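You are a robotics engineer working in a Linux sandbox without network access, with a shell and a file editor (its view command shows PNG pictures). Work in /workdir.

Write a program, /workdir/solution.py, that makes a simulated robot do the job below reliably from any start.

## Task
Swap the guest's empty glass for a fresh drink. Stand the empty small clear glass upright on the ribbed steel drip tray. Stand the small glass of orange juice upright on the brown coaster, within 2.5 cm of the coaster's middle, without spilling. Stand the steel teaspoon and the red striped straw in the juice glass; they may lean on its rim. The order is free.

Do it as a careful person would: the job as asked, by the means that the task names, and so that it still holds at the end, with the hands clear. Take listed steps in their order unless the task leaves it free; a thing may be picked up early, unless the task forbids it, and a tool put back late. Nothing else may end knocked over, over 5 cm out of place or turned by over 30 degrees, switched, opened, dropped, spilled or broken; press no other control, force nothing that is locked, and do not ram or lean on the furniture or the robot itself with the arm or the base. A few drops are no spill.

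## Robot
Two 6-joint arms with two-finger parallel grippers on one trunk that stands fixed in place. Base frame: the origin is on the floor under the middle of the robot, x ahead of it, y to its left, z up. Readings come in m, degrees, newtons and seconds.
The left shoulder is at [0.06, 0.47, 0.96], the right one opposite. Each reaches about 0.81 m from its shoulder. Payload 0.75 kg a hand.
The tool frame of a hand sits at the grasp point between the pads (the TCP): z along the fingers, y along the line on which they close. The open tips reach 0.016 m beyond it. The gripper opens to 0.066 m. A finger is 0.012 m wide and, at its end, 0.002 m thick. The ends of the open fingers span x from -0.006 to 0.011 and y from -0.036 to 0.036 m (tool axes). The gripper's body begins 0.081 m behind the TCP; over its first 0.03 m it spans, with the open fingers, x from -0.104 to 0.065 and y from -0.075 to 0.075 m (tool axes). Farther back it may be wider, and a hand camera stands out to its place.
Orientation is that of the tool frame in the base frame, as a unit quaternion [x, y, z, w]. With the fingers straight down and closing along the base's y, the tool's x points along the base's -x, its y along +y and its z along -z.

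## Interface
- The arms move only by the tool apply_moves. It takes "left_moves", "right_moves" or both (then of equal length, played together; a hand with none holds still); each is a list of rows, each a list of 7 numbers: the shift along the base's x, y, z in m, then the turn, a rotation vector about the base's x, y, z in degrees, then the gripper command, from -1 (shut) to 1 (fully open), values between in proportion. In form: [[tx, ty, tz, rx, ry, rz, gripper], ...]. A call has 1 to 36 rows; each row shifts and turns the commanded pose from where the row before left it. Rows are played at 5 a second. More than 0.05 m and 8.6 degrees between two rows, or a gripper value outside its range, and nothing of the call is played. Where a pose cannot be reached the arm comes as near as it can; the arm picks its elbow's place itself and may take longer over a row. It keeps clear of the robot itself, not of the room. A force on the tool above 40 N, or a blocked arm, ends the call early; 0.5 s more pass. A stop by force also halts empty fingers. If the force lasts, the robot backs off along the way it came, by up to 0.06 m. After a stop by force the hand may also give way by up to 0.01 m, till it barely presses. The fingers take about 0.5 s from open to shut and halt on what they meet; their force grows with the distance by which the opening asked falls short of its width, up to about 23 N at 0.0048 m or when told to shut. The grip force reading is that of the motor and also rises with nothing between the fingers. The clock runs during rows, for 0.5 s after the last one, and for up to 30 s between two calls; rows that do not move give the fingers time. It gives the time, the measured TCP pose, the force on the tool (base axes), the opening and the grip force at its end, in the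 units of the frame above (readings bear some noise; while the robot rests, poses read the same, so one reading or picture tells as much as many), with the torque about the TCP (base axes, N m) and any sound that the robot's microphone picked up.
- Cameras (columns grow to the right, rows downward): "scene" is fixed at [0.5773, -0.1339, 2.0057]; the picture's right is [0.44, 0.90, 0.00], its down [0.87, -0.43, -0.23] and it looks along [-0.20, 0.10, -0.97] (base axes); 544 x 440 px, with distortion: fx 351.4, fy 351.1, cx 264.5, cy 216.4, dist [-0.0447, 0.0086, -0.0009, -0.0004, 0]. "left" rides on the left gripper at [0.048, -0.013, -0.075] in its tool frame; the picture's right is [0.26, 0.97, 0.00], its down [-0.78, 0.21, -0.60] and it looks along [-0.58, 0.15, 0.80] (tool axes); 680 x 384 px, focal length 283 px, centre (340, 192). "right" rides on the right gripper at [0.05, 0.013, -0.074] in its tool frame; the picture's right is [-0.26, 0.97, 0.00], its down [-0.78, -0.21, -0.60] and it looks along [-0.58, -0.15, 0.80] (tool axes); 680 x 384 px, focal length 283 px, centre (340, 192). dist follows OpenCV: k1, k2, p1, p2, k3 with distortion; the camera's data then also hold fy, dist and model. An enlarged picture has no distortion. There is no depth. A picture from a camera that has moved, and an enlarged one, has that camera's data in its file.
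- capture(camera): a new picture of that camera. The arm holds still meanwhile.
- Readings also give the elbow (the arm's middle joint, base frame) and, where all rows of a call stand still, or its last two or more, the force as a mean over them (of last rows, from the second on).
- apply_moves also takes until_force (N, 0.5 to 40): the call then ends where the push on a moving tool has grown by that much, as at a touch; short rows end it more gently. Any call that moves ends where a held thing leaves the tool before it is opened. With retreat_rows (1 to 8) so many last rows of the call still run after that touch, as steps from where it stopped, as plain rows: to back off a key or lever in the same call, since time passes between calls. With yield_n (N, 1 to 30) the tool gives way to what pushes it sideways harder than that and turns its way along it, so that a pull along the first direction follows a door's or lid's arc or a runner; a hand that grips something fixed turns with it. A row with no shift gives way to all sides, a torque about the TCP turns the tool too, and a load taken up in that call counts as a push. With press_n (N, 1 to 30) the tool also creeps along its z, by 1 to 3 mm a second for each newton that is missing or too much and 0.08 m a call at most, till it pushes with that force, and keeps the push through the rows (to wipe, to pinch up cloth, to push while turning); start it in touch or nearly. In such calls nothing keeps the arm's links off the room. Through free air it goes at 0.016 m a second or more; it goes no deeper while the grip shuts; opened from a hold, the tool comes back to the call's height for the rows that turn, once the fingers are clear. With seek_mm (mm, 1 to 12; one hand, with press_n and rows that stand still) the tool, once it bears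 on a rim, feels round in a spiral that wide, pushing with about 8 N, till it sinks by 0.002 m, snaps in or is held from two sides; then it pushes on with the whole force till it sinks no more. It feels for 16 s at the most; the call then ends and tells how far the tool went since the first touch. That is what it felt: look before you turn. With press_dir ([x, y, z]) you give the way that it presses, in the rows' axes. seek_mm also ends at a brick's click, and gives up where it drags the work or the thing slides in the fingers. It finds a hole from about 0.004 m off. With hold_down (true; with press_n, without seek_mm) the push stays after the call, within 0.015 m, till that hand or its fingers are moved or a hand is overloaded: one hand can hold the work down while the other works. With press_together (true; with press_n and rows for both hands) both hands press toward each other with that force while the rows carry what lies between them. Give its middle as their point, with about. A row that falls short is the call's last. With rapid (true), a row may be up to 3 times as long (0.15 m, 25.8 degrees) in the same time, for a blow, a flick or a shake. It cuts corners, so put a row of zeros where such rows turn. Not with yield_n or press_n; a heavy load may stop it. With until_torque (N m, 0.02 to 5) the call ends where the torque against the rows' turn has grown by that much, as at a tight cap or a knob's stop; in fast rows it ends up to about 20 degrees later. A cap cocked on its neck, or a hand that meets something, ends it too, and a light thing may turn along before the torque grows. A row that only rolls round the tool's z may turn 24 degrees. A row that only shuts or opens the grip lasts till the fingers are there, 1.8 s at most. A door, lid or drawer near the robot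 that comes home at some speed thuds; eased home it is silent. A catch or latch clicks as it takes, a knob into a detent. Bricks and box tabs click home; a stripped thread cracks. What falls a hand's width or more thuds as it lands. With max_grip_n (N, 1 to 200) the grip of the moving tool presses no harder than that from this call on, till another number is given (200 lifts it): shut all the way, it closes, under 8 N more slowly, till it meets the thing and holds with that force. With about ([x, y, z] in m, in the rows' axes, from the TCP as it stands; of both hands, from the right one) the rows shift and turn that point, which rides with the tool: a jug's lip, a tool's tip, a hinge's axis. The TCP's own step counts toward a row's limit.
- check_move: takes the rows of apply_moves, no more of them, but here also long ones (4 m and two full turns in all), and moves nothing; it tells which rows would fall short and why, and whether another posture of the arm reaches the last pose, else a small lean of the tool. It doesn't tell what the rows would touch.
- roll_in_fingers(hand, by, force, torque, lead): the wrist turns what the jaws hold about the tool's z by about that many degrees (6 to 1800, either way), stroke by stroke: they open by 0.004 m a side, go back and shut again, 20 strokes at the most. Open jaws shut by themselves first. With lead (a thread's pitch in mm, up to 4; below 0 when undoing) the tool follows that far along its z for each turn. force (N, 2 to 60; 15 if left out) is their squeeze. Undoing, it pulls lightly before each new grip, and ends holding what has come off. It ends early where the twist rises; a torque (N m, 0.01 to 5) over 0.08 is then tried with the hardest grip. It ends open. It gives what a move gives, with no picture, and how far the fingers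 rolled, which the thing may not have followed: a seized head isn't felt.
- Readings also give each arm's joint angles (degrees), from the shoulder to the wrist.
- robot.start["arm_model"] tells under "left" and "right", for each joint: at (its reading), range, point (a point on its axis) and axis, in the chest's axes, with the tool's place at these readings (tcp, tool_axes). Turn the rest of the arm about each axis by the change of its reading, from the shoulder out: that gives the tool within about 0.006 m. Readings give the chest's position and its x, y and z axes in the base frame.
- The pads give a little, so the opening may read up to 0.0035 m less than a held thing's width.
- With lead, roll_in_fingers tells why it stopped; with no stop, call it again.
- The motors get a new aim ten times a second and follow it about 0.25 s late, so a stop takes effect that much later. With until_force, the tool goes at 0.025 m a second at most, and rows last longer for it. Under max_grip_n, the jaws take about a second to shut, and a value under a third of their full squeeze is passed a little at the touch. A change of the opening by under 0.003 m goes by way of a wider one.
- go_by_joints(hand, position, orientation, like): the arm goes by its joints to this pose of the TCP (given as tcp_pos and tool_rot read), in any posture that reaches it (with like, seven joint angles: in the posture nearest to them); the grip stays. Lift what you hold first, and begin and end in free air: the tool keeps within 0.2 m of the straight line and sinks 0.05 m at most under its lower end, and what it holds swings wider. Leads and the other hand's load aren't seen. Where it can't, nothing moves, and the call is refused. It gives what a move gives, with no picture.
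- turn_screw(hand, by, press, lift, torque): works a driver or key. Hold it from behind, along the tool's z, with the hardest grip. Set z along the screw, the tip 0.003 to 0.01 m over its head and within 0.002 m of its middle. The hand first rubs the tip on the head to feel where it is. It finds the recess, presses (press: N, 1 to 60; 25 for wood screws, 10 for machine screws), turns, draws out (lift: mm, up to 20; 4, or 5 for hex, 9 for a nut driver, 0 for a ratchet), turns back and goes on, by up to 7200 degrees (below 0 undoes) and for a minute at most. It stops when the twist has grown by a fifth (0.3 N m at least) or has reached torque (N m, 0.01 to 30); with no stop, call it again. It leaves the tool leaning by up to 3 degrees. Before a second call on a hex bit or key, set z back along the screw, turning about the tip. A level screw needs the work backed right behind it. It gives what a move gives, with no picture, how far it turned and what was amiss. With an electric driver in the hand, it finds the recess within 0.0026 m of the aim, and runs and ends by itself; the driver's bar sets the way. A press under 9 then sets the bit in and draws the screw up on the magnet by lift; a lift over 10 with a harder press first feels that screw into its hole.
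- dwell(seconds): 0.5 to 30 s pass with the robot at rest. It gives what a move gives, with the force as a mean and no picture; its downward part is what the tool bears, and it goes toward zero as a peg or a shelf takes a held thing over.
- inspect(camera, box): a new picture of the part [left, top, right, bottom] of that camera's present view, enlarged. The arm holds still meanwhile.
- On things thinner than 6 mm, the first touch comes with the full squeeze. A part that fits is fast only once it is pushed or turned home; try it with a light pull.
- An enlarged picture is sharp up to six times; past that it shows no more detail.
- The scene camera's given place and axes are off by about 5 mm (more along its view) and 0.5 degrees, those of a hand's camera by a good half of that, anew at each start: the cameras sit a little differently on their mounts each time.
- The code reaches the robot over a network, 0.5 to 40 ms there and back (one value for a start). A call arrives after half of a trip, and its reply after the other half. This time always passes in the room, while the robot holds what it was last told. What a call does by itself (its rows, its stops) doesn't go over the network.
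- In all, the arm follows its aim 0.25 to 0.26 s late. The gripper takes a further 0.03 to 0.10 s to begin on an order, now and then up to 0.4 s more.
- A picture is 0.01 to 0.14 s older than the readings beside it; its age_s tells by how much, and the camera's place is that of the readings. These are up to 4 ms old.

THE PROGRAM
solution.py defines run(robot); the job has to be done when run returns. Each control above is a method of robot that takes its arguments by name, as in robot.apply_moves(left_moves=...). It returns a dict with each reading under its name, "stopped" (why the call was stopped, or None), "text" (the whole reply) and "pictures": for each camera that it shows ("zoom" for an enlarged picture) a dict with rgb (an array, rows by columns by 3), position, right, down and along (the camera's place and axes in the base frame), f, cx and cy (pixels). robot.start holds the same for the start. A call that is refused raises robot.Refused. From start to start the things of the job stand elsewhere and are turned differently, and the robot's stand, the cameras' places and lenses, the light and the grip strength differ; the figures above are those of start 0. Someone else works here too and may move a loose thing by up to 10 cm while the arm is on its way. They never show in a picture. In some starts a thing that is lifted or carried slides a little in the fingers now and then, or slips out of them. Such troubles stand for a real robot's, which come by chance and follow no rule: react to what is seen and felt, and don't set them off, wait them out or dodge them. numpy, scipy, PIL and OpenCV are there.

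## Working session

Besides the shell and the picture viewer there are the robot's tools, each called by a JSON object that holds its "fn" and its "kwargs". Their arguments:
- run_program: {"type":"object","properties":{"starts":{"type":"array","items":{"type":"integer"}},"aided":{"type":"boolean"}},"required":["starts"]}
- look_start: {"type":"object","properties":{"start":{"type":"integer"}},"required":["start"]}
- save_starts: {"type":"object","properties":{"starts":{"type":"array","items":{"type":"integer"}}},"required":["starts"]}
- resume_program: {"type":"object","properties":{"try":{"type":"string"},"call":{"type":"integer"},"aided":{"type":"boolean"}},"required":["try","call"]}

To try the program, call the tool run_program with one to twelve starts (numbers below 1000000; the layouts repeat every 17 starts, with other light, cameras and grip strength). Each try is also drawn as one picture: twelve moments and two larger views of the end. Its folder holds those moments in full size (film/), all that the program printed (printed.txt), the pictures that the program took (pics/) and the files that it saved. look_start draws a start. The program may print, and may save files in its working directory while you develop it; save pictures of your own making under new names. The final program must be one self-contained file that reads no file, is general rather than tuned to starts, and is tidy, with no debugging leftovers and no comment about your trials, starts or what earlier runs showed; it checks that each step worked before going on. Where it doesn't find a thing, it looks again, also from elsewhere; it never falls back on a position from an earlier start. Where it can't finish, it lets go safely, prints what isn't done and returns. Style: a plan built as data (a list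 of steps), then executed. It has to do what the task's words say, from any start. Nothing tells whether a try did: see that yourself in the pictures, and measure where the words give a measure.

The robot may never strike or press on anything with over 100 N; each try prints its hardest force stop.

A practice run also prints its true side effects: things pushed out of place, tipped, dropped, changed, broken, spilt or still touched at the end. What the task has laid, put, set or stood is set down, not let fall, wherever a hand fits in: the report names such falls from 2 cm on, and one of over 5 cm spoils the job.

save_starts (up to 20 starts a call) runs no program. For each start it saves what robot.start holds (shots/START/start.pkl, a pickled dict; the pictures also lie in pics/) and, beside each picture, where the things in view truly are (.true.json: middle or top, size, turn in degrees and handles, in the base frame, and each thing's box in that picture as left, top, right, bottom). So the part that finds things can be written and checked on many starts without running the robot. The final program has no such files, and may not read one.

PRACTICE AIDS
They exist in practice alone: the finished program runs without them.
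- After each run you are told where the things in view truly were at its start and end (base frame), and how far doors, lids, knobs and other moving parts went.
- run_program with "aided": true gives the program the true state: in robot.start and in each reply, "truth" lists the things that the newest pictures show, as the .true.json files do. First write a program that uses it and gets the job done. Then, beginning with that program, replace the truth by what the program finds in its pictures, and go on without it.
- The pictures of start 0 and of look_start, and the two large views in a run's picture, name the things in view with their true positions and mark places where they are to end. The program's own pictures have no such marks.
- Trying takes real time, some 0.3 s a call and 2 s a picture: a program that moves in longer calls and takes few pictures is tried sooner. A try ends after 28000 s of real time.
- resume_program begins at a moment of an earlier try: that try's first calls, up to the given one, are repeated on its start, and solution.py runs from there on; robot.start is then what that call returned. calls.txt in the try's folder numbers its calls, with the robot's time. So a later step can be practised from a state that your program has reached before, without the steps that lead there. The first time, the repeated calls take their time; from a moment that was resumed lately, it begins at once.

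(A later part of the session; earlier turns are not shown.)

```bash
cd /workdir; cat src/c_plan.py
```

```text
# ---------------------------------------------------------------- planning

BITE = 0.009
GLASS_OPENING, ROD_OPENING = 0.046, 0.030
CARRY_HEIGHT = 0.030
GRIP_FROM_FOOT = {"spoon": 0.096, "straw": 0.160}
LEAN = {"spoon": rad(20), "straw": rad(27)}


def rim_pose(foot, facing, side, tilt):
    """The pinch on a glass's rim, to the left (side 1) or right (-1) of the way the hand faces."""
    rot = about_z(facing) @ turn([-side * WALL_SLOPE, 0, 0]) @ about_y(np.pi - tilt)
    rim = foot + GLASS_HEIGHT * UP + side * (RIM_RADIUS - 0.001) * heading(facing + np.pi / 2)
    return Pose(rim, rot).backed(-BITE)


def over_glass(grasp):
    return grasp.backed(BITE + FINGERTIP - 0.028 / grasp.rot[2, 2])


def lookout(arm, foot, facing, tilt, obstacles):
    """A pose over the glass from which the hand camera sees its whole rim."""
    pose = Pose(foot + GLASS_HEIGHT * UP, about_z(facing) @ about_y(np.pi - min(tilt, rad(20)))).backed(0.035)
    poses = [arm.raised(pose, rise) for rise in np.arange(0.012, 0.14, 0.015)]
    return next((pose for pose in poses if clearance(pose, hand_boxes(FULL_OPENING), obstacles) > 0.02), poses[-1])


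def crowding(poses, boxes, points, least=0.008, ample=0.035):
    """A cost for coming near the points; infinite where the hand would not pass."""
    room = min(clearance(pose, boxes, points) for pose in poses)
    return np.inf if room < least else 3 * max(0.0, 1 - room / ample) ** 2


@dataclass
class GlassMove:
    cost: float
    arm: Arm
    side: int
    tilt: float
    facing_from: float
    facing_to: float
    goal: np.ndarray


def pinches(arms, foot, obstacles):
    """For each arm, side and tilt: the cost of pinching a glass that stands there, and the way to face it."""
    boxes, found = hand_boxes(GLASS_OPENING), {}
    for arm, side, tilt in product(arms, (1, -1), rad([10, 20, 28, 36, 44])):
        best = np.inf, 0.0
        for swivel in rad([0, 20, -20, 45, -45, 70, -70]):
            facing = arm.bearing(foot) + swivel
            grasp = rim_pose(foot, facing, side, tilt)
            poses = grasp, grasp.shifted(CARRY_HEIGHT * UP), over_glass(grasp)
            cost = arm.strain(*poses) + 0.5 * abs(swivel) + 1.5 * tilt ** 2 + 0.5 * arm.failed_grips[side, tilt]
            if cost < best[0]:
                best = min(best, (cost + crowding(poses, boxes, obstacles), facing))
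        found[arm, side, tilt] = best
    return found


def plan_glass_move(arms, start, goal, obstacles, spots):
    """The easiest move that takes a glass to the goal, or to a spot from which another move does."""
    def move(first, second, end):
        return min((GlassMove(first[way][0] + second[way][0], *way, first[way][1], second[way][1], end) for way in first),
                   key=lambda option: option.cost)

    at_start, at_goal = pinches(arms, start, obstacles), pinches(arms, goal, obstacles)
    best = move(at_start, at_goal, goal)
    if best.cost > 3:
        for spot in sorted(spots, key=lambda spot: abs(spot.pos[1]) + spot.pos[0])[:12]:
            at_spot = pinches(arms, spot.pos, obstacles)
            first = move(at_start, at_spot, spot.pos)
            first.cost += move(at_spot, at_goal, goal).cost + 1
            best = min(best, first, key=lambda option: option.cost)
    return best


def carry_poses(grasp, final, held_foot, obstacles):
    """Poses that take a held glass low over the counter, round what stands in its way."""
    start, goal = grasp.to_base(held_foot), final.to_base(held_foot)
    swivel = turn_vector(final.rot @ grasp.rot.T)[2]
    tall = obstacles[obstacles[:, 2] > COUNTER + 0.02]
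    sideways = heading(angle_of(goal - start) + np.pi / 2)
    boxes, routes = hand_boxes(0.0), []
    for bulge, hop in [(b, 0) for b in (0, 0.03, -0.03, 0.06, -0.06, 0.1, -0.1, 0.14, -0.14)] + [(0, 0.09)]:
        if bulge * sideways[0] < -0.035:
            continue
        poses, room = [], 0.1
        for t in eased(int((apart(start, goal) + abs(bulge) + 2 * hop + 0.1 * abs(swivel)) / 0.016) + 2):
            foot = at_height(start + t * (goal - start), COUNTER + CARRY_HEIGHT)
            foot += np.sin(np.pi * t) * bulge * sideways + min(1, 3 * np.sin(np.pi * t)) * hop * UP
            poses.append(grasp.turned(about_z(t * swivel), start).shifted(foot - start))
            room = min(room, clearance(poses[-1], boxes, tall), gap(Thing("glass", foot).points(), tall))
        routes.append((30 * max(0, 0.03 - room) + abs(bulge) + 5 * hop, poses))
    return min(routes, key=lambda route: route[0])[1]


@dataclass(frozen=True)
class RodGrip:
    """How a lying rod is taken: the fingers point towards its foot by pitch, and lean sideways by roll."""
    arm: Arm
    name: str
    reverse: bool
    flip: bool
    pitch: float
    roll: float
    from_foot: float

    def ends(self, rod):
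        """The rod's foot and top."""
        half = heading(rod.yaw + np.pi * self.reverse) * LENGTH[self.name] / 2
        middle = rod.pos + AXIS_HEIGHT[self.name] * UP
        return np.array([middle + half, middle - half])

    def pose(self, rod):
        """The hand with its fingertips on the counter, either side of the rod."""
        foot, top = self.ends(rod)
        rot = (about_z(angle_of(foot - top)) @ turn([self.roll, 0, 0])
               @ about_y(np.pi - self.pitch) @ about_z(np.pi * self.flip))
        pose = Pose(foot + (top - foot) * self.from_foot / LENGTH[self.name], rot).backed(FINGERTIP - 0.003)
        tip = FINGERTIP * rot[2, 2] - 0.006 * abs(rot[2, 0]) - 0.004 * abs(rot[2, 1])
        return Pose(at_height(pose.pos, rod.pos[2] - tip), rot)

    def held(self, rod):
        """The rod's foot and top in the tool frame."""
        return self.pose(rod).to_tool(self.ends(rod))

    def hover(self, rod):
        """The hand over the rod, far enough along it for the hand camera to see both its ends."""
        pose = self.pose(rod).backed(0.035).shifted(0.008 * UP)
        eye, sight, way = pose.to_base(HAND_CAMERA), pose.rot @ about_y(rad(-11)) @ UP, heading(angle_of(pose.rot[:, 0]))
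        seen_from = eye + sight * (rod.pos[2] - eye[2]) / sight[2]
        return pose.shifted(max(0.0, ((self.ends(rod) - seen_from) @ way).max()) * way)

    def cost(self, rod, obstacles):
        poses = self.pose(rod), self.hover(rod)
        cost = self.arm.strain(*poses) + 50 * self.roll ** 2 + 1.5 * self.pitch ** 2 + 0.5 * self.flip
        if lowest(poses[0], hand_boxes(0.0)[:, :4]) < rod.pos[2] + 0.012:
            return np.inf
        if np.isfinite(cost):
            cost += 2 * (abs(self.pitch) > rad(40)) + 0.5 * self.arm.failed_grips[self]
            cost += crowding(poses, hand_boxes(ROD_OPENING), obstacles, least=0.002, ample=0.015)
            cost += crowding(poses[1:], hand_boxes(FULL_OPENING), obstacles)
        return cost


def rod_grips(arms, rod, obstacles, places):
    """For each way in which the rod can lie in a hand, the cheapest grip and its cost."""
    found = []
    for arm, reverse, flip, pitch, from_foot in product(
            arms, (False, True) if rod.name == "straw" else (False,), (False, True),
            rad([-45, -35, -25, -15, 0, 10, 20, 30, 45]), places):
        grips = [RodGrip(arm, rod.name, reverse, flip, pitch, roll, from_foot)
                 for roll in rad([0, 7, -7, 14, -14, 21, -21])]
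        cost, grip = min(((grip.cost(rod, obstacles), grip) for grip in grips), key=lambda pair: pair[0])
        if np.isfinite(cost):
            found.append((cost, grip))
    return sorted(found, key=lambda pair: pair[0])


def leaning_turn(name, held, towards, spin):
    """The hand's orientation at which the held rod leans in that direction, spun so far about itself."""
    down = -np.cos(LEAN[name]) * UP - np.sin(LEAN[name]) * heading(towards)
    own = (held[0] - held[1]) / np.linalg.norm(held[0] - held[1])
    axis = np.cross(own, down)
    return turn(spin * down) @ turn(axis / np.linalg.norm(axis) * np.arccos(np.clip(own @ down, -1, 1)))


def insertion_poses(rot, held, glass):
    """The hand, turned so, with the held rod's foot over the glass, and with it on the glass's floor."""
    foot, top = held @ rot.T @ turn(glass.tilt)
    aside = at_height(foot - top, 0.0) / (top - foot)[2] * (GLASS_HEIGHT - GLASS_FLOOR) / 3
    return [Pose(glass.pos + place - foot, rot)
            for place in ((GLASS_HEIGHT + 0.022) * UP, (GLASS_FLOOR + 0.008) * UP + aside)]


def plan_insertion(arm, name, held, glass, obstacles, neighbour):
    """The cost of the best way to set the held rod into the glass, and the hand's orientation in it.

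    neighbour is the direction in which another rod leans there already, or None.
    """
    if apart(arm.shoulder, glass.pos) > WRIST_REACH + HAND:
        return np.inf, None
    options = []
    for towards, spin in product(rad(np.arange(0, 360, 20)), rad(np.arange(0, 360, 15))):
        poses = insertion_poses(leaning_turn(name, held, towards, spin), held, glass)
        cost = arm.strain(*poses) + 1.5 * (1 + poses[0].rot[2, 2]) ** 2
        if neighbour is not None:
            cost += 1.5 * (abs(wrap(towards - neighbour)) - rad(70)) ** 2
        if np.isfinite(cost):
            options.append((cost, poses))
    boxes, best = hand_boxes(0.024), (np.inf, None)
    for cost, poses in sorted(options, key=lambda option: option[0]):
        if cost >= best[0]:
            break
        if lowest(poses[1], boxes) > COUNTER + 0.025:
            cost += crowding(poses + [poses[1].backed(0.03)], boxes, obstacles, least=0.004, ample=0.018)
            if cost < best[0]:
                best = cost, poses[0].rot
    return best


def plan_rod(arms, rod, glass, obstacles, neighbour):
    """The cost, the grip and the hand's last orientation with which the rod goes into the glass most easily."""
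    best = np.inf, None, None
    for cost, grip in rod_grips(arms, rod, obstacles, [GRIP_FROM_FOOT[rod.name]]):
        if cost < best[0] and grip.pitch >= 0 and not grip.flip:
            later, rot = plan_insertion(grip.arm, rod.name, grip.held(rod), glass, obstacles, neighbour)
            if cost + later < best[0]:
                best = cost + later, grip, rot
    return best


def plan_relay(arms, rod, glass, obstacles, neighbour, spots):
    """A grip, and a place to lay the rod from where it is easily taken to the glass."""
    firsts = rod_grips(arms, rod, obstacles, [k * LENGTH[rod.name] for k in (0.55, 0.68)])
    seconds = []
    for arm, pitch in product(arms, rad([10, 20, 30])):
        grip = RodGrip(arm, rod.name, False, False, pitch, 0.0, GRIP_FROM_FOOT[rod.name])
        seconds.append((min(plan_insertion(arm, rod.name, grip.held(rod), glass, obstacles, neighbour)[0], 8.0), grip))
    places = []
    for spot in spots:
        cost = min(later + grip.cost(spot, obstacles) for later, grip in seconds)
        if np.isfinite(cost):
            cost += 3 * max(0.0, 1 - gap(spot.points(), obstacles) / 0.06) + 2 * apart(spot.pos, rod.pos)
            places.append((cost, spot))
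    best = np.inf, None, None
    for cost, spot in sorted(places, key=lambda pair: pair[0]):
        for first, grip in firsts[:16]:
            if cost + first < best[0]:
                laid = replace(spot, yaw=spot.yaw + np.pi * grip.reverse)
                total = cost + first + 0.5 * grip.cost(laid, obstacles)
                if total < best[0]:
                    best = total, grip, laid
    return best
```

```bash
cd /workdir; cat src/d_job.py
```

```text
# ---------------------------------------------------------------- the job

NAMES = ("tray", "coaster", "juice", "empty", "straw", "spoon")
TILES = [np.array([x, y, COUNTER]) for x in (0.44, 0.64) for y in np.linspace(-0.5, 0.5, 6)]
TILE_REACH = 0.11


class Job:
    """What is known about the things, and what the arms do with them."""

    def __init__(self, robot):
        self.arms = [Arm(robot, "left"), Arm(robot, "right")]
        self.eyes = Eyes(robot, self.arms)
        self.things = {}
        self.lost = set(NAMES)
        self.not_there = []
        self.carried = set()
        self.near_edge = np.inf
        self.offset = {arm: np.zeros(3) for arm in self.arms}
        self.put_back = {}
        self.relays = Counter()
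        self.sweeps = Counter()
        self.before = {}

    # ------------------------------------------------------------ knowing

    def obstacles(self, *but):
        points = [thing.points() for name, thing in self.things.items() if name not in but]
        return np.vstack(points + [np.array([[5.0, 0.0, 1.0]])])

    def base_of(self, thing):
        """The name of the tray or the coaster that the thing is on, or None."""
        bases = [name for name in HEIGHT if name in self.things and thing.name not in HEIGHT]
        return next((name for name in bases if self.things[name].inset(thing.pos) > 0), None)

    def grounded(self, thing):
        return replace(thing, pos=at_height(thing.pos, COUNTER + HEIGHT.get(self.base_of(thing), 0.0)))

    def trust(self, thing):
        """Falls each time that a hand has looked for the thing in vain at this place."""
        return 0.7 ** sum(other.name == thing.name and apart(other.pos, thing.pos) < 0.02 for other in self.not_there)

    def look_alikes(self, name):
        """What could be mistaken for a part of the thing, as sets of points to be left out of the picture."""
        others = {"spoon": ("straw", "juice", "empty", "coaster", "tray"), "empty": ("juice",)}.get(name, ())
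        hidden = [self.things[other].points() for other in others if other not in self.lost]
        if name == "empty" and "coaster" not in self.lost:
            edge = circle(self.things["coaster"].pos + COASTER_HEIGHT * UP, COASTER_RADIUS, 120)
            hidden += [circle(point, 0.001, 6) for point in edge]
        return hidden

    def spot(self, picture, thing, reach, hidden=()):
        """The thing's best place in the picture, with a score that is 1 where it is just good enough."""
        base = self.base_of(thing) if thing.name == "empty" else None
        seen = self.eyes.spot(picture, thing, reach, [*hidden, *self.look_alikes(thing.name)],
                              self.things[base].yaw + np.pi / 2 if base == "tray" else None)
        if thing.name == "empty" and "juice" not in self.lost and apart(seen.pos, self.things["juice"].pos) < 0.065:
            seen.score = 0.0
        return replace(self.grounded(seen), score=seen.score / LEAST_EMPTY_ON.get(base, LEAST_SCORE[thing.name]))

    def close_up(self, thing, reach=0.03):
        picture = self.eyes.scene(thing.pos + 0.5 * LEVEL[thing.name] * UP, EXTENT[thing.name] + reach)
        return self.spot(picture, thing, reach)

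    def search(self, name, tiles):
        """The likeliest place of the thing on the whole counter."""
        guesses = [self.spot(picture, Thing(name, centre), TILE_REACH) for centre, picture in zip(TILES, tiles)]
        guesses.sort(key=lambda guess: -guess.score * self.trust(guess))
        guesses = guesses[:1] + [guess for guess in guesses[1:4] if apart(guess.pos, guesses[0].pos) > 0.03
                                 and guess.score > 0.7 * guesses[0].score]
        if name == "empty":
            guesses += [self.grounded(Thing(name, self.things[base].pos)) for base in HEIGHT if base in self.things]
        return max(map(self.close_up, guesses), key=lambda seen: (seen.score > 1, seen.score * self.trust(seen)))

    def see_again(self, name):
        """The thing if it is still about where it was, or in the glass that it was taken to; else None."""
        known = self.things.get(name)
        if name in self.before and (known is None or known.standing):
            return self.eyes.leaning(name, self.things["juice"], self.before[name])
        if known is None:
            return None
        seen = self.close_up(known)
        needed = 0.8 if apart(seen.pos, known.pos) < 0.012 else 1.05
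        return seen if seen.score * self.trust(seen) > needed else None

    def look(self):
        """See every thing afresh: first where it was, and failing that all over the counter."""
        tiles = None
        for name in NAMES:
            known, seen = self.things.get(name), self.see_again(name)
            if seen is None:
                tiles = tiles or [self.eyes.scene(centre, 0.2) for centre in TILES]
                seen = self.search(name, tiles)
                seen = seen if seen.score > 1 else None
            if seen is None and known and known.standing and name not in self.lost:
                seen = replace(known, pos=self.things["juice"].pos)
            note(f"look {seen}", None, name)
            if seen is None:
                self.lost.add(name)
                continue
            self.things[name] = seen
            self.lost.discard(name)
            if name in ("coaster", "juice"):
                self.near_edge = min(self.near_edge, seen.pos[0] - FOOT_RADIUS)

    def need(self, name):
        """The thing. If the scene camera does not show it, the hand cameras look for it along the counter."""
        if name not in self.lost:
            return self.things[name]
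        if self.sweeps[name] == 2:
            raise Blocked(f"the {name} is nowhere to be seen")
        self.sweeps[name] += 1
        guesses = []
        for arm in self.arms:
            for y in np.sign(arm.shoulder[1]) * np.array([0.1, 0.3, 0.5]):
                facing = about_z(arm.bearing(np.array([0.4, y, COUNTER])) / 2)
                self.travel(arm, Pose(np.array([0.38, y, COUNTER + 0.19]), facing @ about_y(np.pi)))
                centre = at_height(arm.pose.to_base(np.array([-0.15, 0, 0])), COUNTER)
                picture = self.eyes.hand(arm, circle(centre, 0.22, 12))
                guesses.append(self.spot(picture, Thing(name, centre), 0.16, self.eyes.behind(arm)))
            self.park(arm)
        best = max(guesses, key=lambda guess: guess.score * self.trust(guess))
        note(f"sweep {best}", None, name)
        if best.score < 0.9:
            raise Trouble(f"the hand cameras do not show the {name}")
        self.things[name] = best
        self.lost.discard(name)
        return best

    def free_spots(self, name):
        """Places where the thing could be put down for a while, no nearer to the counter's edge than others were."""
        obstacles, yaws = self.obstacles(name), rad(np.arange(-90, 91, 22.5)) if name in LENGTH else [0.0]
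        spots = [Thing(name, np.array([x, y, COUNTER]), yaw)
                 for x, y, yaw in product(np.arange(0.445, 0.63, 0.035), np.arange(-0.35, 0.3, 0.035), yaws)]
        return [spot for spot in spots
                if spot.points()[:, 0].min() > self.near_edge - 0.005 and gap(spot.points(), obstacles) > 0.025]

    def stands_on(self, name, place):
        if self.lost & {name, place} or name not in self.carried:
            return False
        margin = FOOT_RADIUS + 0.01 if place == "tray" else COASTER_RADIUS - 0.017
        if any(thing.standing for thing in self.things.values()):
            margin -= 0.006
        return self.things[place].inset(self.things[name].pos) > margin

    def stands_in(self, name, place):
        return not self.lost & {name, place} and self.things[name].standing

    # ------------------------------------------------------------ moving

    def travel(self, arm, goal, load=(), speed=0.3, **options):
        """Rise, swing over everything on the counter and come down to the goal."""
        start, boxes = arm.forward(arm.aim), hand_boxes(arm.opening)
        obstacles, routes = self.obstacles(), []
        load = np.reshape(load, (-1, 3))

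        def bottom(pose):
            return min([lowest(pose, boxes), *pose.to_base(load)[:, 2] - 0.012])

        for height in COUNTER + GLASS_HEIGHT + np.array([0.022, 0.05, 0.08, 0.12, 0.16]):
            high = [arm.raised(pose, max(0.0, height - bottom(pose))) for pose in (start, goal)]
            swing = arm.swing_path(*high, speed)
            room = min(min(clearance(pose, boxes, obstacles), gap(pose.to_base(load), obstacles),
                           bottom(pose) - COUNTER - GLASS_HEIGHT) for pose in map(arm.forward, swing))
            routes.append((room, arm.line_path(start, high[0], 0.5 * speed) + swing
                           + arm.line_path(high[1], goal, 0.4 * speed)))
            if room > 0.02:
                break
        arm.follow(max(routes, key=lambda route: route[0])[1], **options)

    def park(self, arm):
        """Take the arm back beside its shoulder, out of the scene camera's way."""
        if not arm.parked:
            outwards = np.sign(arm.shoulder[1]) * rad(40)
            pose = Pose(arm.shoulder + 0.27 * heading(outwards) + 0.16 * UP, about_z(outwards) @ about_y(np.pi))
            self.travel(arm, pose, speed=0.45)
            arm.parked = True

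    def clear_hands(self):
        """Put down whatever is held, let go and draw both arms back."""
        for arm, _ in product(self.arms, range(3)):
            with suppress(Trouble):
                put_back = self.put_back.pop(arm, None)
                if arm.holds() and put_back:
                    put_back()
                if arm.opening == 0:
                    arm.grip(ROD_OPENING)
                self.park(arm)

    def line_up(self, arm, thing, hover, coaster=None):
        """Hover over the thing and see it with the hand camera. Gives it as this arm reckons places."""
        seen = replace(thing, pos=thing.pos + self.offset[arm])
        self.travel(arm, hover(seen), opening=FULL_OPENING)
        for reach in (0.04, 0.02, 0.02):
            expected = replace(seen, pos=at_height(seen.pos, thing.pos[2]))
            seen = self.eyes.by_hand(arm, expected, reach, coaster=coaster)
            note(f"hand {seen}", arm, thing.name)
            if seen.score < LEAST_BY_HAND[thing.name] * self.trust(thing):
                self.not_there.append(thing)
                raise Trouble(f"the {thing.name} is not under the hand")
            if apart(seen.pos, thing.pos + self.offset[arm]) > 0.03 * (3 - 2 * self.trust(thing)):
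                self.not_there.append(thing)
                raise Trouble(f"the {thing.name} has moved")
            if apart(seen.pos, expected.pos) < 0.008:
                break
            arm.line(hover(seen), speed=0.08)
        self.offset[arm] = (seen.pos - thing.pos) * [1, 1, 0]
        return seen

    # ------------------------------------------------------------ the glasses

    def stand_glass(self, name, place):
        glass = self.need(name)
        goal = self.need(place).pos + HEIGHT[place] * UP
        riders = [rod for rod in LENGTH if name == "juice" and self.stands_in(rod, name)]
        obstacles = self.obstacles(name)
        unchecked = name == "juice" and "empty" not in self.carried
        if unchecked or gap(Thing(name, goal).points(), self.obstacles(name, place, *riders)) < 0.01:
            raise Blocked(f"the {place} is not free")
        move = plan_glass_move(self.arms, glass.pos, goal, obstacles, self.free_spots(name))
        if move.cost == np.inf:
            raise Blocked(f"no arm can take the {name} to the {place}")
        arm, goal = move.arm, move.goal
        note(f"glass {name} {arm.side} side {move.side} tilt {np.degrees(move.tilt):.0f} cost {move.cost:.1f}")

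        def pinch(foot, facing=move.facing_from):
            return rim_pose(foot, facing, move.side, move.tilt)

        arm.failed_grips[move.side, move.tilt] += 1
        seen = self.line_up(arm, glass, lambda thing: lookout(arm, thing.pos, move.facing_from, move.tilt, obstacles))
        grasp = pinch(seen.pos)
        arm.line(over_glass(grasp), speed=0.06, opening=GLASS_OPENING, rest=1)
        arm.line(grasp, speed=0.06)
        arm.settle()
        note("before shut", arm, name)
        arm.grip(0.0)
        note("shut", arm, name)
        if not 0.0015 < arm.width < 0.009:
            self.not_there.append(glass)
            raise Trouble(f"the fingers missed the {name}")
        arm.failed_grips[move.side, move.tilt] -= 1
        self.carried.discard(name)
        foot, obstacles = grasp.to_tool(seen.pos), self.obstacles(name, *riders)
        self.put_back[arm] = lambda: self.carry_glass(arm, foot, grasp, obstacles)
        final = pinch(goal + at_height(self.offset[arm], seen.pos[2] - glass.pos[2]), move.facing_to)
        self.carry_glass(arm, foot, final, obstacles, name)
        self.things[name] = replace(glass, pos=goal)
        self.carried.add(name)
        self.park(arm)

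    def carry_glass(self, arm, foot, final, obstacles, name=None):
        """Take the held glass, whose foot lies so in the tool frame, to the final pose and leave it there."""
        route = carry_poses(arm.forward(arm.aim), final, foot, obstacles)
        arm.line(route[0], speed=0.04)
        note("lifted", arm, name)
        arm.follow([arm.inverse(pose) for pose in route])
        note("carried", arm, name)
        if not arm.holds():
            raise Trouble("the glass has slipped")
        arm.set_down(final, above=0.012, below=0.02, opening=0.04)
        note("open", arm, name)
        arm.line(over_glass(final), speed=0.06, free=False)

    # ------------------------------------------------------------ the spoon and the straw

    def take_rod(self, grip, rod):
        """Pick the rod up. Gives its foot and its top in the tool frame."""
        arm = grip.arm
        note(f"rod {grip.name} {arm.side} flip {grip.flip} pitch {np.degrees(grip.pitch):.0f} roll {np.degrees(grip.roll):.0f} from {grip.from_foot:.3f}")
        arm.failed_grips[grip] += 1
        seen = self.line_up(arm, rod, grip.hover)
        for _ in range(2):
            grasp = grip.pose(replace(seen, pos=at_height(seen.pos, rod.pos[2])))
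            one_sided = (ROD_OPENING / 2 - 0.004) * abs(grasp.rot[2, 1])
            arm.line(grasp.shifted(0.03 * UP), speed=0.08, opening=ROD_OPENING)
            arm.touch_down(grasp, above=0.008 + one_sided, below=0.03, push=9)
            arm.line(arm.pose.shifted(-one_sided * UP), free=False)
            note(f"touched nominal z {grasp.pos[2]:.4f}", arm, grip.name)
            seen = replace(seen, pos=at_height(seen.pos, rod.pos[2] + arm.pose.pos[2] - one_sided - grasp.pos[2]))
            close = self.eyes.by_hand(arm, seen, 0.015, height=0.0015)
            note(f"near {close} off {(grip.pose(close).pos - arm.pose.pos).round(4)}", arm, grip.name)
            if close.score > LEAST_BY_HAND[rod.name]:
                seen = close
            if apart(grip.pose(seen).pos, arm.pose.pos) < 0.009:
                break
        arm.grip(0.0)
        note("shut", arm, grip.name)
        held = Pose(arm.pose.pos, turn(seen.tilt).T @ arm.pose.rot).to_tool(grip.ends(seen)) * [1, 0, 1]
        self.put_back[arm] = lambda: self.lay_rod(grip, held, rod)
        arm.line(grasp.shifted(0.03 * UP), speed=0.05, free=False)
        note("lifted", arm, grip.name, held)
        if not arm.holds():
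            raise Trouble(f"the fingers missed the {rod.name}")
        arm.failed_grips[grip] -= 1
        return held

    def lay_rod(self, grip, held, spot):
        arm = grip.arm
        pose = grip.pose(replace(spot, pos=spot.pos + self.offset[arm]))
        self.things.pop(spot.name, None)
        self.travel(arm, pose.shifted(0.03 * UP), np.linspace(*held, 12))
        self.things[spot.name] = spot
        arm.set_down(pose, above=0.008, below=0.012, opening=ROD_OPENING)
        note("laid", arm, grip.name)
        arm.line(pose.shifted(0.035 * UP), speed=0.08, free=False)
        self.park(arm)

    def stand_rod(self, name, place):
        glass, rod = self.need(place), self.need(name)
        obstacles = self.obstacles(name, self.base_of(rod))
        neighbour = next((thing.yaw for thing in self.things.values() if thing.standing), None)
        cost, grip, rot = plan_rod(self.arms, rod, glass, obstacles, neighbour)
        if cost > 3 and (grip is None or self.relays[name] < 2):
            relayed, first, spot = plan_relay(self.arms, rod, glass, obstacles, neighbour, self.free_spots(name))
            note(f"direct {cost:.1f} relayed {relayed:.1f} {spot}")
            if relayed + 1 < cost:
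                self.lay_rod(first, self.take_rod(first, rod), spot)
                self.relays[name] += 1
                return
        if grip is None:
            raise Blocked(f"no arm can take the {name} to the {place}")
        self.before[name] = self.eyes.glass_from_above(glass)
        coaster = self.things["coaster"].pos - glass.pos if self.base_of(glass) == "coaster" else None
        seen = self.line_up(grip.arm, glass, lambda thing: insertion_poses(rot, grip.held(rod), thing)[0], coaster)
        held = self.take_rod(grip, rod)
        self.insert(grip.arm, name, held, glass, *insertion_poses(rot, held, seen))

    def insert(self, arm, name, held, glass, entry, final):
        """Bring the held rod's foot over the glass, make sure of both, and lower it in."""
        del self.things[name]
        self.lost.add(name)
        self.travel(arm, entry, np.linspace(*held, 12), speed=0.2)
        arm.settle()
        note("entry", arm, name, held)
        if not arm.holds():
            raise Trouble(f"the {name} has slipped")
        now = self.spot(self.eyes.scene(glass.pos, 0.16), glass, 0.11, self.eyes.behind(arm, body=True))
        note(f"still {now}", None, "juice")
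        if now.score > 0.7 and apart(now.pos, glass.pos) > 0.012:
            raise Trouble(f"the {glass.name} has moved")
        del self.put_back[arm]
        arm.line(final.shifted(0.012 * UP), speed=0.05)
        foot, top = final.to_base(held)
        self.things[name] = Thing(name, glass.pos, angle_of(top - foot), standing=True)
        arm.line(final, speed=0.03, free=False)
        note("final", arm, name, held)
        arm.grip(0.024)
        note("released", arm, name)
        arm.line(final.backed(0.035), speed=0.05)
        self.park(arm)
        note("parked", arm, name)


# ---------------------------------------------------------------- the plan

@dataclass(frozen=True)
class Step:
    text: str
    thing: str
    place: str
    do: callable
    holds: callable


PLAN = [
    Step("stand the empty glass on the drip tray", "empty", "tray", Job.stand_glass, Job.stands_on),
    Step("stand the juice on the coaster", "juice", "coaster", Job.stand_glass, Job.stands_on),
    Step("stand the teaspoon in the juice", "spoon", "juice", Job.stand_rod, Job.stands_in),
    Step("stand the straw in the juice", "straw", "juice", Job.stand_rod, Job.stands_in),
]
ATTEMPTS = 8


def attempt(job, step):
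    """Try the step once. Tells whether it could be begun."""
    try:
        step.do(job, step.thing, step.place)
    except Trouble as trouble:
        print(f"{step.text}: {trouble}")
        note(f"TROUBLE {trouble}", None, step.thing)
        return not isinstance(trouble, Blocked)
    return True


def run(robot):
    job, attempts = Job(robot), dict.fromkeys(PLAN, 0)
    while True:
        job.clear_hands()
        job.look()
        open_steps = [step for step in PLAN if not step.holds(job, step.thing, step.place)]
        begun = next((step for step in open_steps if attempts[step] < ATTEMPTS and attempt(job, step)), None)
        if begun is None:
            break
        attempts[begun] += 1
    print("\n".join(f"not done: {step.text}" for step in open_steps) or "all done")
```

```bash
cd /workdir; cat src/b_vision.py
```

```text
# ---------------------------------------------------------------- seeing

UNSEEN_FIT = 0.2


def project(picture, points):
    rays = points - picture["position"]
    depth = np.maximum(rays @ picture["along"], 0.004)
    return np.stack([picture["cx"] + picture["f"] * (rays @ picture["right"]) / depth,
                     picture["cy"] + picture["f"] * (rays @ picture["down"]) / depth], axis=-1)


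def ramp(value, low, high):
    return np.clip((value - low) / (high - low), 0, 1)


def geometric_mean(scores):
    return np.prod(scores, axis=0) ** (1 / len(scores))


def span(reach, step):
    return step * np.arange(-round(reach / step), round(reach / step) + 1)


def unhidden(picture, hidden):
    """1 for the pixels that lie outside the outlines of all these sets of points, else 0."""
    clear = np.ones(picture["rgb"].shape[:2], np.float32)
    for corners in hidden:
        cv2.fillConvexPoly(clear, cv2.convexHull(project(picture, corners).astype(np.int32)), 0)
    return clear


class View:
    """Layers that tell how well each cell of a picture fits a colour, or hold the doubled angle of an edge in it.

    Edges that run along the ribs' direction, if one is given, are levelled out.
    """

    def __init__(self, rgb, seen, cell, ribs=None):
        self.cell, self.seen = cell, cv2.erode(seen, np.ones((5, 5)), borderValue=0)
        self.rgb = self.blur(rgb.astype(np.float32), 0.0004)
        self.layers = {name: layer * self.seen for name, layer in {**self.colours(), **self.edges(ribs)}.items()}

    def blur(self, layer, width):
        return cv2.GaussianBlur(layer, (0, 0), width / self.cell)

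    def colours(self):
        r, g, b = np.moveaxis(self.rgb, 2, 0) + 4
        green, blue = g / r, b / r
        glare = 0.2 * ramp(r, 245, 258)
        orange = ramp(blue - glare, 0.32, 0.18) * ramp(green, 0.33, 0.42) * ramp(r, 25, 45)
        cork = ramp(blue, 0.2, 0.35) * ramp(blue, 0.95, 0.8) * ramp(green, 0.9, 0.82) * ramp(green, 0.45, 0.55)
        spot = cv2.getStructuringElement(cv2.MORPH_ELLIPSE, (2 * round(0.004 / self.cell) + 1,) * 2)
        red_spots = cv2.morphologyEx(np.log((r + 8) / (g + 8)), cv2.MORPH_TOPHAT, spot)
        stripes = np.minimum(1, 3 * self.blur(ramp(red_spots, 0.12, 0.3), 0.0015))
        bands = red_spots / (cv2.dilate(red_spots, spot) + 0.05)
        return {"orange": orange, "cork": cork, "stripes": stripes, "bands": bands}

    def edges(self, ribs):
        bright = np.log(self.rgb + 15)
        if ribs is not None:
            shifts = np.outer(span(0.009, 0.003), heading(ribs)) / self.cell
            bright -= np.median([cv2.warpAffine(bright, np.array([[1, 0, y], [0, 1, x]]), bright.shape[:2],
                                                borderMode=cv2.BORDER_REPLICATE) for x, y, _ in shifts], axis=0)
        dx, dy = (cv2.Scharr(bright, -1, *order, scale=0.001 / 32 / self.cell) for order in ((0, 1), (1, 0)))
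        along, across, power = (self.blur(part.sum(axis=2), 0.0008)
                                for part in (dx * dx - dy * dy, 2 * dx * dy, dx * dx + dy * dy))
        noise = 1.5 * np.median(power[self.seen > 0]) if self.seen.any() else 0.0
        around = 0.5 * (power + self.blur(power, 0.003)) + noise
        glitter = self.blur(np.sqrt(power), 0.0015)
        return {"edge": (along + 1j * across) / (around + 0.001), "glitter": glitter / (glitter + 0.15)}

    def compare(self, earlier):
        """Add a layer for what has changed since an earlier view of the same place."""
        change = np.log((self.rgb + 15) / (earlier.rgb + 15))
        change = abs(change - np.median(change[self.seen > 0], axis=0)).max(axis=2)
        self.layers["new"] = self.seen * ramp(self.blur(change, 0.001), 0.08, 0.2)


class TopView(View):
    """A picture redrawn as if taken from above, true to scale at the height of its centre."""

    def __init__(self, picture, centre, half, cell, hidden=(), ribs=None):
        self.eye, self.centre, self.middle = np.array(picture["position"]), centre, int(half / cell)
        x, y = np.mgrid[-self.middle:self.middle + 1, -self.middle:self.middle + 1] * cell
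        pixels = project(picture, centre + np.dstack([x, y, 0 * x])).astype(np.float32)
        super().__init__(cv2.remap(picture["rgb"], pixels, None, cv2.INTER_LINEAR, borderMode=cv2.BORDER_REPLICATE),
                         cv2.remap(unhidden(picture, hidden), pixels, None, cv2.INTER_NEAREST), cell, ribs)

    def spread(self, heights):
        """How much larger things at these heights are drawn."""
        return (self.eye[2] - self.centre[2]) / np.maximum(self.eye[2] - heights, 0.01)

    def flatten(self, points):
        return self.eye + (points - self.eye) * self.spread(points[..., 2:])

    def match(self, part, pose, shifts):
        """How well a part of a shape fits at the pose, shifted by each pair of the shifts along x and y."""
        points, weights, layer = pose.to_base(part.points), part.weights, self.layers[part.layer]
        if part.tangents is not None:
            ways = self.flatten(pose.to_base(part.points + 0.01 * part.tangents)) - self.flatten(points)
            weights = -weights * np.exp(-2j * np.arctan2(ways[:, 1], ways[:, 0]))
        cells = (self.flatten(points) - self.centre)[:, :2, None] + self.spread(points[:, 2, None, None]) * shifts
        cells = np.clip(np.rint(cells / self.cell).astype(np.int32) + self.middle, 0, 2 * self.middle)
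        cells = cells[:, 0, :, None] * len(layer) + cells[:, 1, None, :]
        found = np.tensordot(weights.astype(layer.dtype), layer.take(cells), 1).real
        wanted = part.weights.clip(0).astype(np.float32)
        unseen = wanted.sum() - np.tensordot(wanted, self.seen.take(cells), 1)
        return np.maximum((found + UNSEEN_FIT * unseen) / wanted.sum(), 0.01)

    def fit(self, thing, shape, shifts, yaws):
        """The thing shifted and turned to where its shape fits best."""
        best = replace(thing, score=0.0)
        for yaw in thing.yaw + yaws:
            scores = geometric_mean([self.match(part, Pose(thing.pos, about_z(yaw)), shifts) for part in shape])
            row, column = np.unravel_index(scores.argmax(), scores.shape)
            if scores[row, column] > best.score:
                best = replace(thing, pos=thing.pos + [shifts[row], shifts[column], 0], yaw=wrap(yaw),
                               score=float(scores[row, column]))
        return best

    def locate(self, thing, shape, reach):
        """The thing where its shape fits best, within so much of its place and turned any way."""
        turning = np.pi if thing.standing else SYMMETRY.get(thing.name, 0.0) / 2
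        rough = self.fit(thing, shape, span(reach, 0.002 if reach < 0.1 else 0.003), span(turning, rad(4)))
        return self.fit(rough, shape, span(0.004, 0.001), span(min(turning, rad(3)), rad(1)))


class NearView(View):
    """A hand's picture as it is, of a thing so near that its shape changes with every shift.

    A guess is six numbers: a shift along the thing's own axes, a tilt of the view about the TCP, and a yaw of the thing.
    """

    def __init__(self, picture, centre, tcp, hidden):
        self.picture, self.tcp = picture, tcp
        super().__init__(picture["rgb"], unhidden(picture, hidden),
                         np.linalg.norm(centre - picture["position"]) / picture["f"])

    def match(self, part, pose, guesses):
        """How well a part of a shape fits at the pose, changed by each of the guesses."""
        tilts, yaws = (turn(guesses[:, 3:] * axes).transpose(0, 2, 1) for axes in ([1, 1, 0], [0, 0, 1]))

        def pixels(points):
            placed = pose.to_base((points + guesses[:, None, :3]) @ yaws)
            return project(self.picture, (placed - self.tcp) @ tilts + self.tcp)

        places, weights = pixels(part.points), part.weights
        if part.tangents is not None:
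            ways = (pixels(part.points + 0.002 * part.tangents) - places) @ [1j, 1]
            weights = -weights * ways.conj() / ways
        columns, rows = np.rint(places).astype(int).clip(0, np.array(self.seen.shape[::-1]) - 1).T
        wanted = part.weights.clip(0)
        found = weights * self.layers[part.layer][rows, columns].T
        found = found.real.sum(axis=1) if part.wave is None else abs(found @ part.wave)
        return np.maximum((found + UNSEEN_FIT * wanted @ (1 - self.seen[rows, columns])) / wanted.sum(), 0.01)

    def locate(self, thing, shape, spread):
        """The thing where its shape fits best: many guesses, of which the better ones are varied less and less."""
        dice, steps = np.random.default_rng(0), 0.2 * np.minimum(spread, [0.006] * 3 + [1] * 3)
        guesses = spread * dice.standard_normal((10000, 6))
        for keep in (400, 300, 200, 150, 100, 80, 60, 50, 40, 30, 30, 1):
            scores = geometric_mean([self.match(part, thing.pose, guesses) for part in shape])
            best = np.argsort(-scores * (1 - 0.01 * ((guesses / spread) ** 2).sum(axis=1)))[:keep]
            kept = guesses[best]
            one, other = dice.choice(kept, (2, 4, keep))
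            guesses = np.vstack([kept, *(kept + (one - other) * dice.random((4, keep, 1))),
                                 *(kept + steps * dice.standard_normal((5, keep, 6)) ** 3)])
        shift, tilt, yaw = kept[0, :3], (*kept[0, 3:5], 0.0), thing.yaw + kept[0, 5]
        return replace(thing, pos=thing.pos + about_z(yaw) @ shift, yaw=yaw, tilt=tilt, score=float(scores[best[0]]))


@dataclass
class Part:
    """Points of a shape at which a layer is to be found, or (weight below 0) not to be.

    With tangents, edges are to run that way. With a wave, the layer is to rise and fall with it, in any phase.
    """
    layer: str
    points: np.ndarray
    weights: np.ndarray
    tangents: np.ndarray = None
    wave: np.ndarray = None


def patch(layer, inside, outside):
    weights = np.r_[np.full(len(inside), 1 / len(inside)), np.full(len(outside), -0.7 / len(outside))]
    return Part(layer, np.vstack([inside, outside]), weights)


def outline(layer, curves, weights=None):
    counts = [len(curve) for curve in curves]
    return Part(layer, np.vstack(curves), np.repeat(weights or [1.0] * len(curves), counts),
                np.vstack([np.gradient(curve, axis=0) for curve in curves]))


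def mirrored(curve):
    return [curve, curve * [1, -1, 1]]


def spoon_shape():
    x = np.linspace(-0.064, 0.018, 15)
    side = np.c_[x, np.interp(x, [-0.04, 0.018], [0.004, 0.002]),
                 np.interp(x, [-0.064, -0.045, 0.0], [0.002, 0.004, 0.012])]
    end = circle(np.array([-0.0655, 0.0, 0.002]), 0.004, 12)[4:9]
    beyond = np.linspace([-0.075, 0.004, 0.002], [-0.085, 0.004, 0.002], 3)
    middle, radii = np.array([0.0475, 0.0, 0.008]), np.array([0.0222, 0.014, 0.0])
    normals = circle(0 * UP, 1.0, 28)[np.r_[-13:14]] * radii
    bowl = normals * radii / np.linalg.norm(normals, axis=1, keepdims=True)
    hollow = np.vstack([circle(0 * UP, 0.55, 10), circle(0 * UP, 0.2, 4)]) * radii
    around = circle(0 * UP, 1.0, 16)[np.r_[-6:7]] * (radii + 0.008)
    return [outline("edge", [*mirrored(side[3:]), *mirrored(side[:3]), end, *mirrored(beyond)], [1, 1, 2, 2, 2, -2, -2]),
            outline("edge", [middle + bowl]), patch("glitter", middle + hollow, middle + around)]


def upside_down(shape):
    return [replace(part, points=0.016 * UP + part.points * [1, 1, -1],
                    tangents=None if part.tangents is None else part.tangents * [1, 1, -1]) for part in shape]


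def straw_shape():
    axis = np.linspace([-0.096, 0, 0.003], [0.096, 0, 0.003], 33)
    beyond = np.linspace([0.102, 0, 0.003], [0.116, 0, 0.003], 6)
    return [patch("stripes", axis, np.vstack([beyond, beyond * [-1, 1, 1], *mirrored(axis[::3] + [0, 0.01, 0])]))]


def straw_from_near():
    """The straw's evenly spaced bands, which tell how far off it is and how it slopes, and where its sides end."""
    turns = (np.arange(4 * STRAW_BANDS) + 0.5) / 4
    back = np.outer(turns / STRAW_BANDS - 0.5, [LENGTH["straw"], 0, 0]) + 0.006 * UP
    sides = [side * [end, 1, 1] for first, last in ((0.08, 0.098), (0.101, 0.119)) for end in (1, -1)
             for side in mirrored(np.linspace([first, 0.003, 0.003], [last, 0.003, 0.003], 7))]
    return [Part("bands", back, np.ones(len(turns)), wave=np.pi * np.exp(2j * np.pi * turns)),
            outline("edge", sides, [1] * 4 + [-0.7] * 4)]


def tray_shape():
    (a, b), z = TRAY_SIZE / 2, TRAY_HEIGHT
    ribs = [np.linspace([x, 0.014 - b, z], [x, b - 0.014, z], 4) for x in np.linspace(0.008 - a, a - 0.008, 15)]
    return [outline("edge", ribs), outline("edge", mirrored(np.linspace([-a, b - 0.003, z], [a, b - 0.003, z], 12)))]


def coaster_shape():
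    top = COASTER_HEIGHT * UP
    return [patch("cork", circle(top, COASTER_RADIUS - 0.005, 32), circle(top, COASTER_RADIUS + 0.005, 32)),
            outline("edge", [circle(top, COASTER_RADIUS, 48)])]


def juice_shape():
    top = JUICE_LEVEL * UP
    inside = np.vstack([circle(top, 0.9 * JUICE_RADIUS, 20), circle(top, 0.55 * JUICE_RADIUS, 8)])
    return [patch("orange", inside, circle(top, JUICE_RADIUS + 0.005, 20)),
            outline("edge", [circle(top, JUICE_RADIUS, 40)])]


def glass_shape(sight, foot_weight):
    """The rim, the foot, and the flanks as they stand out to an eye that lies so far from the foot."""
    above_apex = sight[2] * np.tan(WALL_SLOPE) + FOOT_RADIUS
    aside = np.arccos(min(1.0, above_apex / np.hypot(sight[0], sight[1])))
    flanks = [np.linspace(FOOT_RADIUS * way, RIM_RADIUS * way + GLASS_HEIGHT * UP, 2 + int(10 * aside))
              for way in (heading(angle_of(sight) + aside), heading(angle_of(sight) - aside))]
    return [outline("edge", [circle(GLASS_HEIGHT * UP, RIM_RADIUS - 0.0005, 56), *flanks,
                             circle(0.004 * UP, FOOT_RADIUS - 0.001, 20)], [1, 1, 1, foot_weight])]


def juice_from_aside(sight):
    """The juice's surface, of which only the far edge stands out against something that is not orange."""
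    far = circle(0 * UP, 1.0, 32)[np.r_[-8:9]] @ about_z(angle_of(-sight)).T
    top = JUICE_LEVEL * UP
    return [patch("orange", np.vstack([top + (JUICE_RADIUS - 0.003) * far, circle(top, 0.55 * JUICE_RADIUS, 8)]),
                  top + (JUICE_RADIUS + 0.004) * far)]


def leaning_shape(name, foot):
    """What a rod adds to the picture of the juice: from where it comes out, all along it, and up to its top."""
    length = LENGTH[name]
    lower, shaft, top, beyond = (leaning_axis(*stretch, 10, foot) for stretch in (
        (0.048, 0.07), (0.07, length), (length - 0.03, length), (length + 0.02, length + 0.05)))
    aside = np.array([0, 0.012, 0])
    return [patch("new", lower, np.vstack(mirrored(lower + aside))), patch("new", shaft, np.vstack(mirrored(shaft + aside))),
            patch("new", top, np.vstack([*mirrored(top + aside), beyond]))]


SHAPES = {"juice": juice_shape, "coaster": coaster_shape, "tray": tray_shape, "spoon": spoon_shape, "straw": straw_shape}
SYMMETRY = {"spoon": rad(360), "straw": rad(180), "tray": rad(180)}
LEVEL = {"tray": TRAY_HEIGHT, "coaster": COASTER_HEIGHT, "juice": JUICE_LEVEL, "empty": GLASS_HEIGHT, **AXIS_HEIGHT}
EXTENT = {"tray": 0.13, "coaster": 0.06, "juice": 0.06, "empty": 0.07, "straw": 0.12, "spoon": 0.09}
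LEAST_SCORE = {"tray": 0.55, "coaster": 0.55, "juice": 0.45, "empty": 0.35, "straw": 0.6, "spoon": 0.44}
LEAST_EMPTY_ON = {"coaster": 0.24, "tray": 0.21}
LEAST_BY_HAND = {"juice": 0.42, "empty": 0.42, "straw": 0.55, "spoon": 0.48}
LEAST_LEANING = 0.62


class Eyes:
    """Takes enlarged pictures, and finds things in them."""

    def __init__(self, robot, arms):
        self.robot = robot
        self.first_pose = {arm.side: arm.pose for arm in arms}

    def enlarge(self, camera, points):
        """A picture of the part of the camera's view that would have shown the points at the start."""
        whole = self.robot.start["pictures"][camera]
        size = np.array(whole["rgb"].shape[1::-1])
        pixels = project(whole, points).clip(0, size)
        low, high = pixels.min(axis=0), pixels.max(axis=0)
        half = size / 2 * max(((high - low) / size).max(), 1 / 8)
        middle = np.clip((low + high) / 2, half, size - half)
        box = [round(value) for value in np.r_[middle - half, middle + half]]
        return self.robot.inspect(camera=camera, box=box)["pictures"]["zoom"]

    def scene(self, centre, radius):
        return self.enlarge("scene", circle(centre, radius, 12))

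    def hand(self, arm, points):
        return self.enlarge(arm.side, self.first_pose[arm.side].to_base(arm.pose.to_tool(points)))

    @staticmethod
    def behind(arm, body=False):
        """The corners of the boxes that the fingers fill, or the whole hand."""
        low, high = hand_boxes(arm.width)[:, 0 if body else 4:]
        return [arm.pose.to_base(np.array(list(product(*zip(a, b))))) for a, b in zip(low, high)]

    @staticmethod
    def spot(picture, thing, reach, hidden=(), ribs=None):
        """The thing's best place within reach of where it is supposed, turned any way."""
        view = TopView(picture, thing.pos + LEVEL[thing.name] * UP, reach + EXTENT[thing.name],
                       0.0007 if reach < 0.1 else 0.001, hidden, ribs)
        shape = SHAPES[thing.name]() if thing.name in SHAPES else glass_shape(view.eye - thing.pos, 2)
        return view.locate(thing, shape, reach)

    def glass_from_above(self, glass):
        return self.scene(glass.pos + GLASS_HEIGHT * UP, 0.13)

    def leaning(self, name, glass, before):
        """The rod as it leans in the glass, told from a picture taken before it was put in; or None."""
        view, earlier = (TopView(picture, glass.pos + JUICE_LEVEL * UP, 0.17, 0.0008)
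                         for picture in (self.glass_from_above(glass), before))
        view.compare(earlier)
        fits = (view.locate(Thing(name, glass.pos, standing=True), leaning_shape(name, foot), 0.008)
                for foot in (-0.022, -0.011, 0.0, 0.011))
        return next((replace(rod, pos=glass.pos) for rod in fits if rod.score > LEAST_LEANING), None)

    def by_hand(self, arm, thing, reach, height=0.005, coaster=None):
        """The thing as this hand's camera sees it, about so far from its supposed place and height.

        coaster is the way from the thing to a coaster under it, whose edge must not be taken for a rim.
        """
        picture = self.hand(arm, np.vstack([circle(point, 0.028, 8) for point in thing.points()]))
        sight = picture["position"] - thing.pos
        shapes = {"empty": [glass_shape(sight, 1)], "juice": [glass_shape(sight, 1) + juice_from_aside(sight)],
                  "spoon": [spoon_shape(), upside_down(spoon_shape())],
                  "straw": [straw_shape() + straw_from_near()]}[thing.name]
        if coaster is not None:
            shapes[0].append(outline("edge", [circle(at_height(coaster, 0.0), COASTER_RADIUS, 48)]))
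        spread = np.array([reach / 2, reach / 2, height, *rad([3, 3, 5 if thing.name in LENGTH else 0.1])])
        view = NearView(picture, thing.pos + LEVEL[thing.name] * UP, arm.pose.pos, self.behind(arm))
        return max((view.locate(thing, shape, spread) for shape in shapes), key=lambda seen: seen.score)
```

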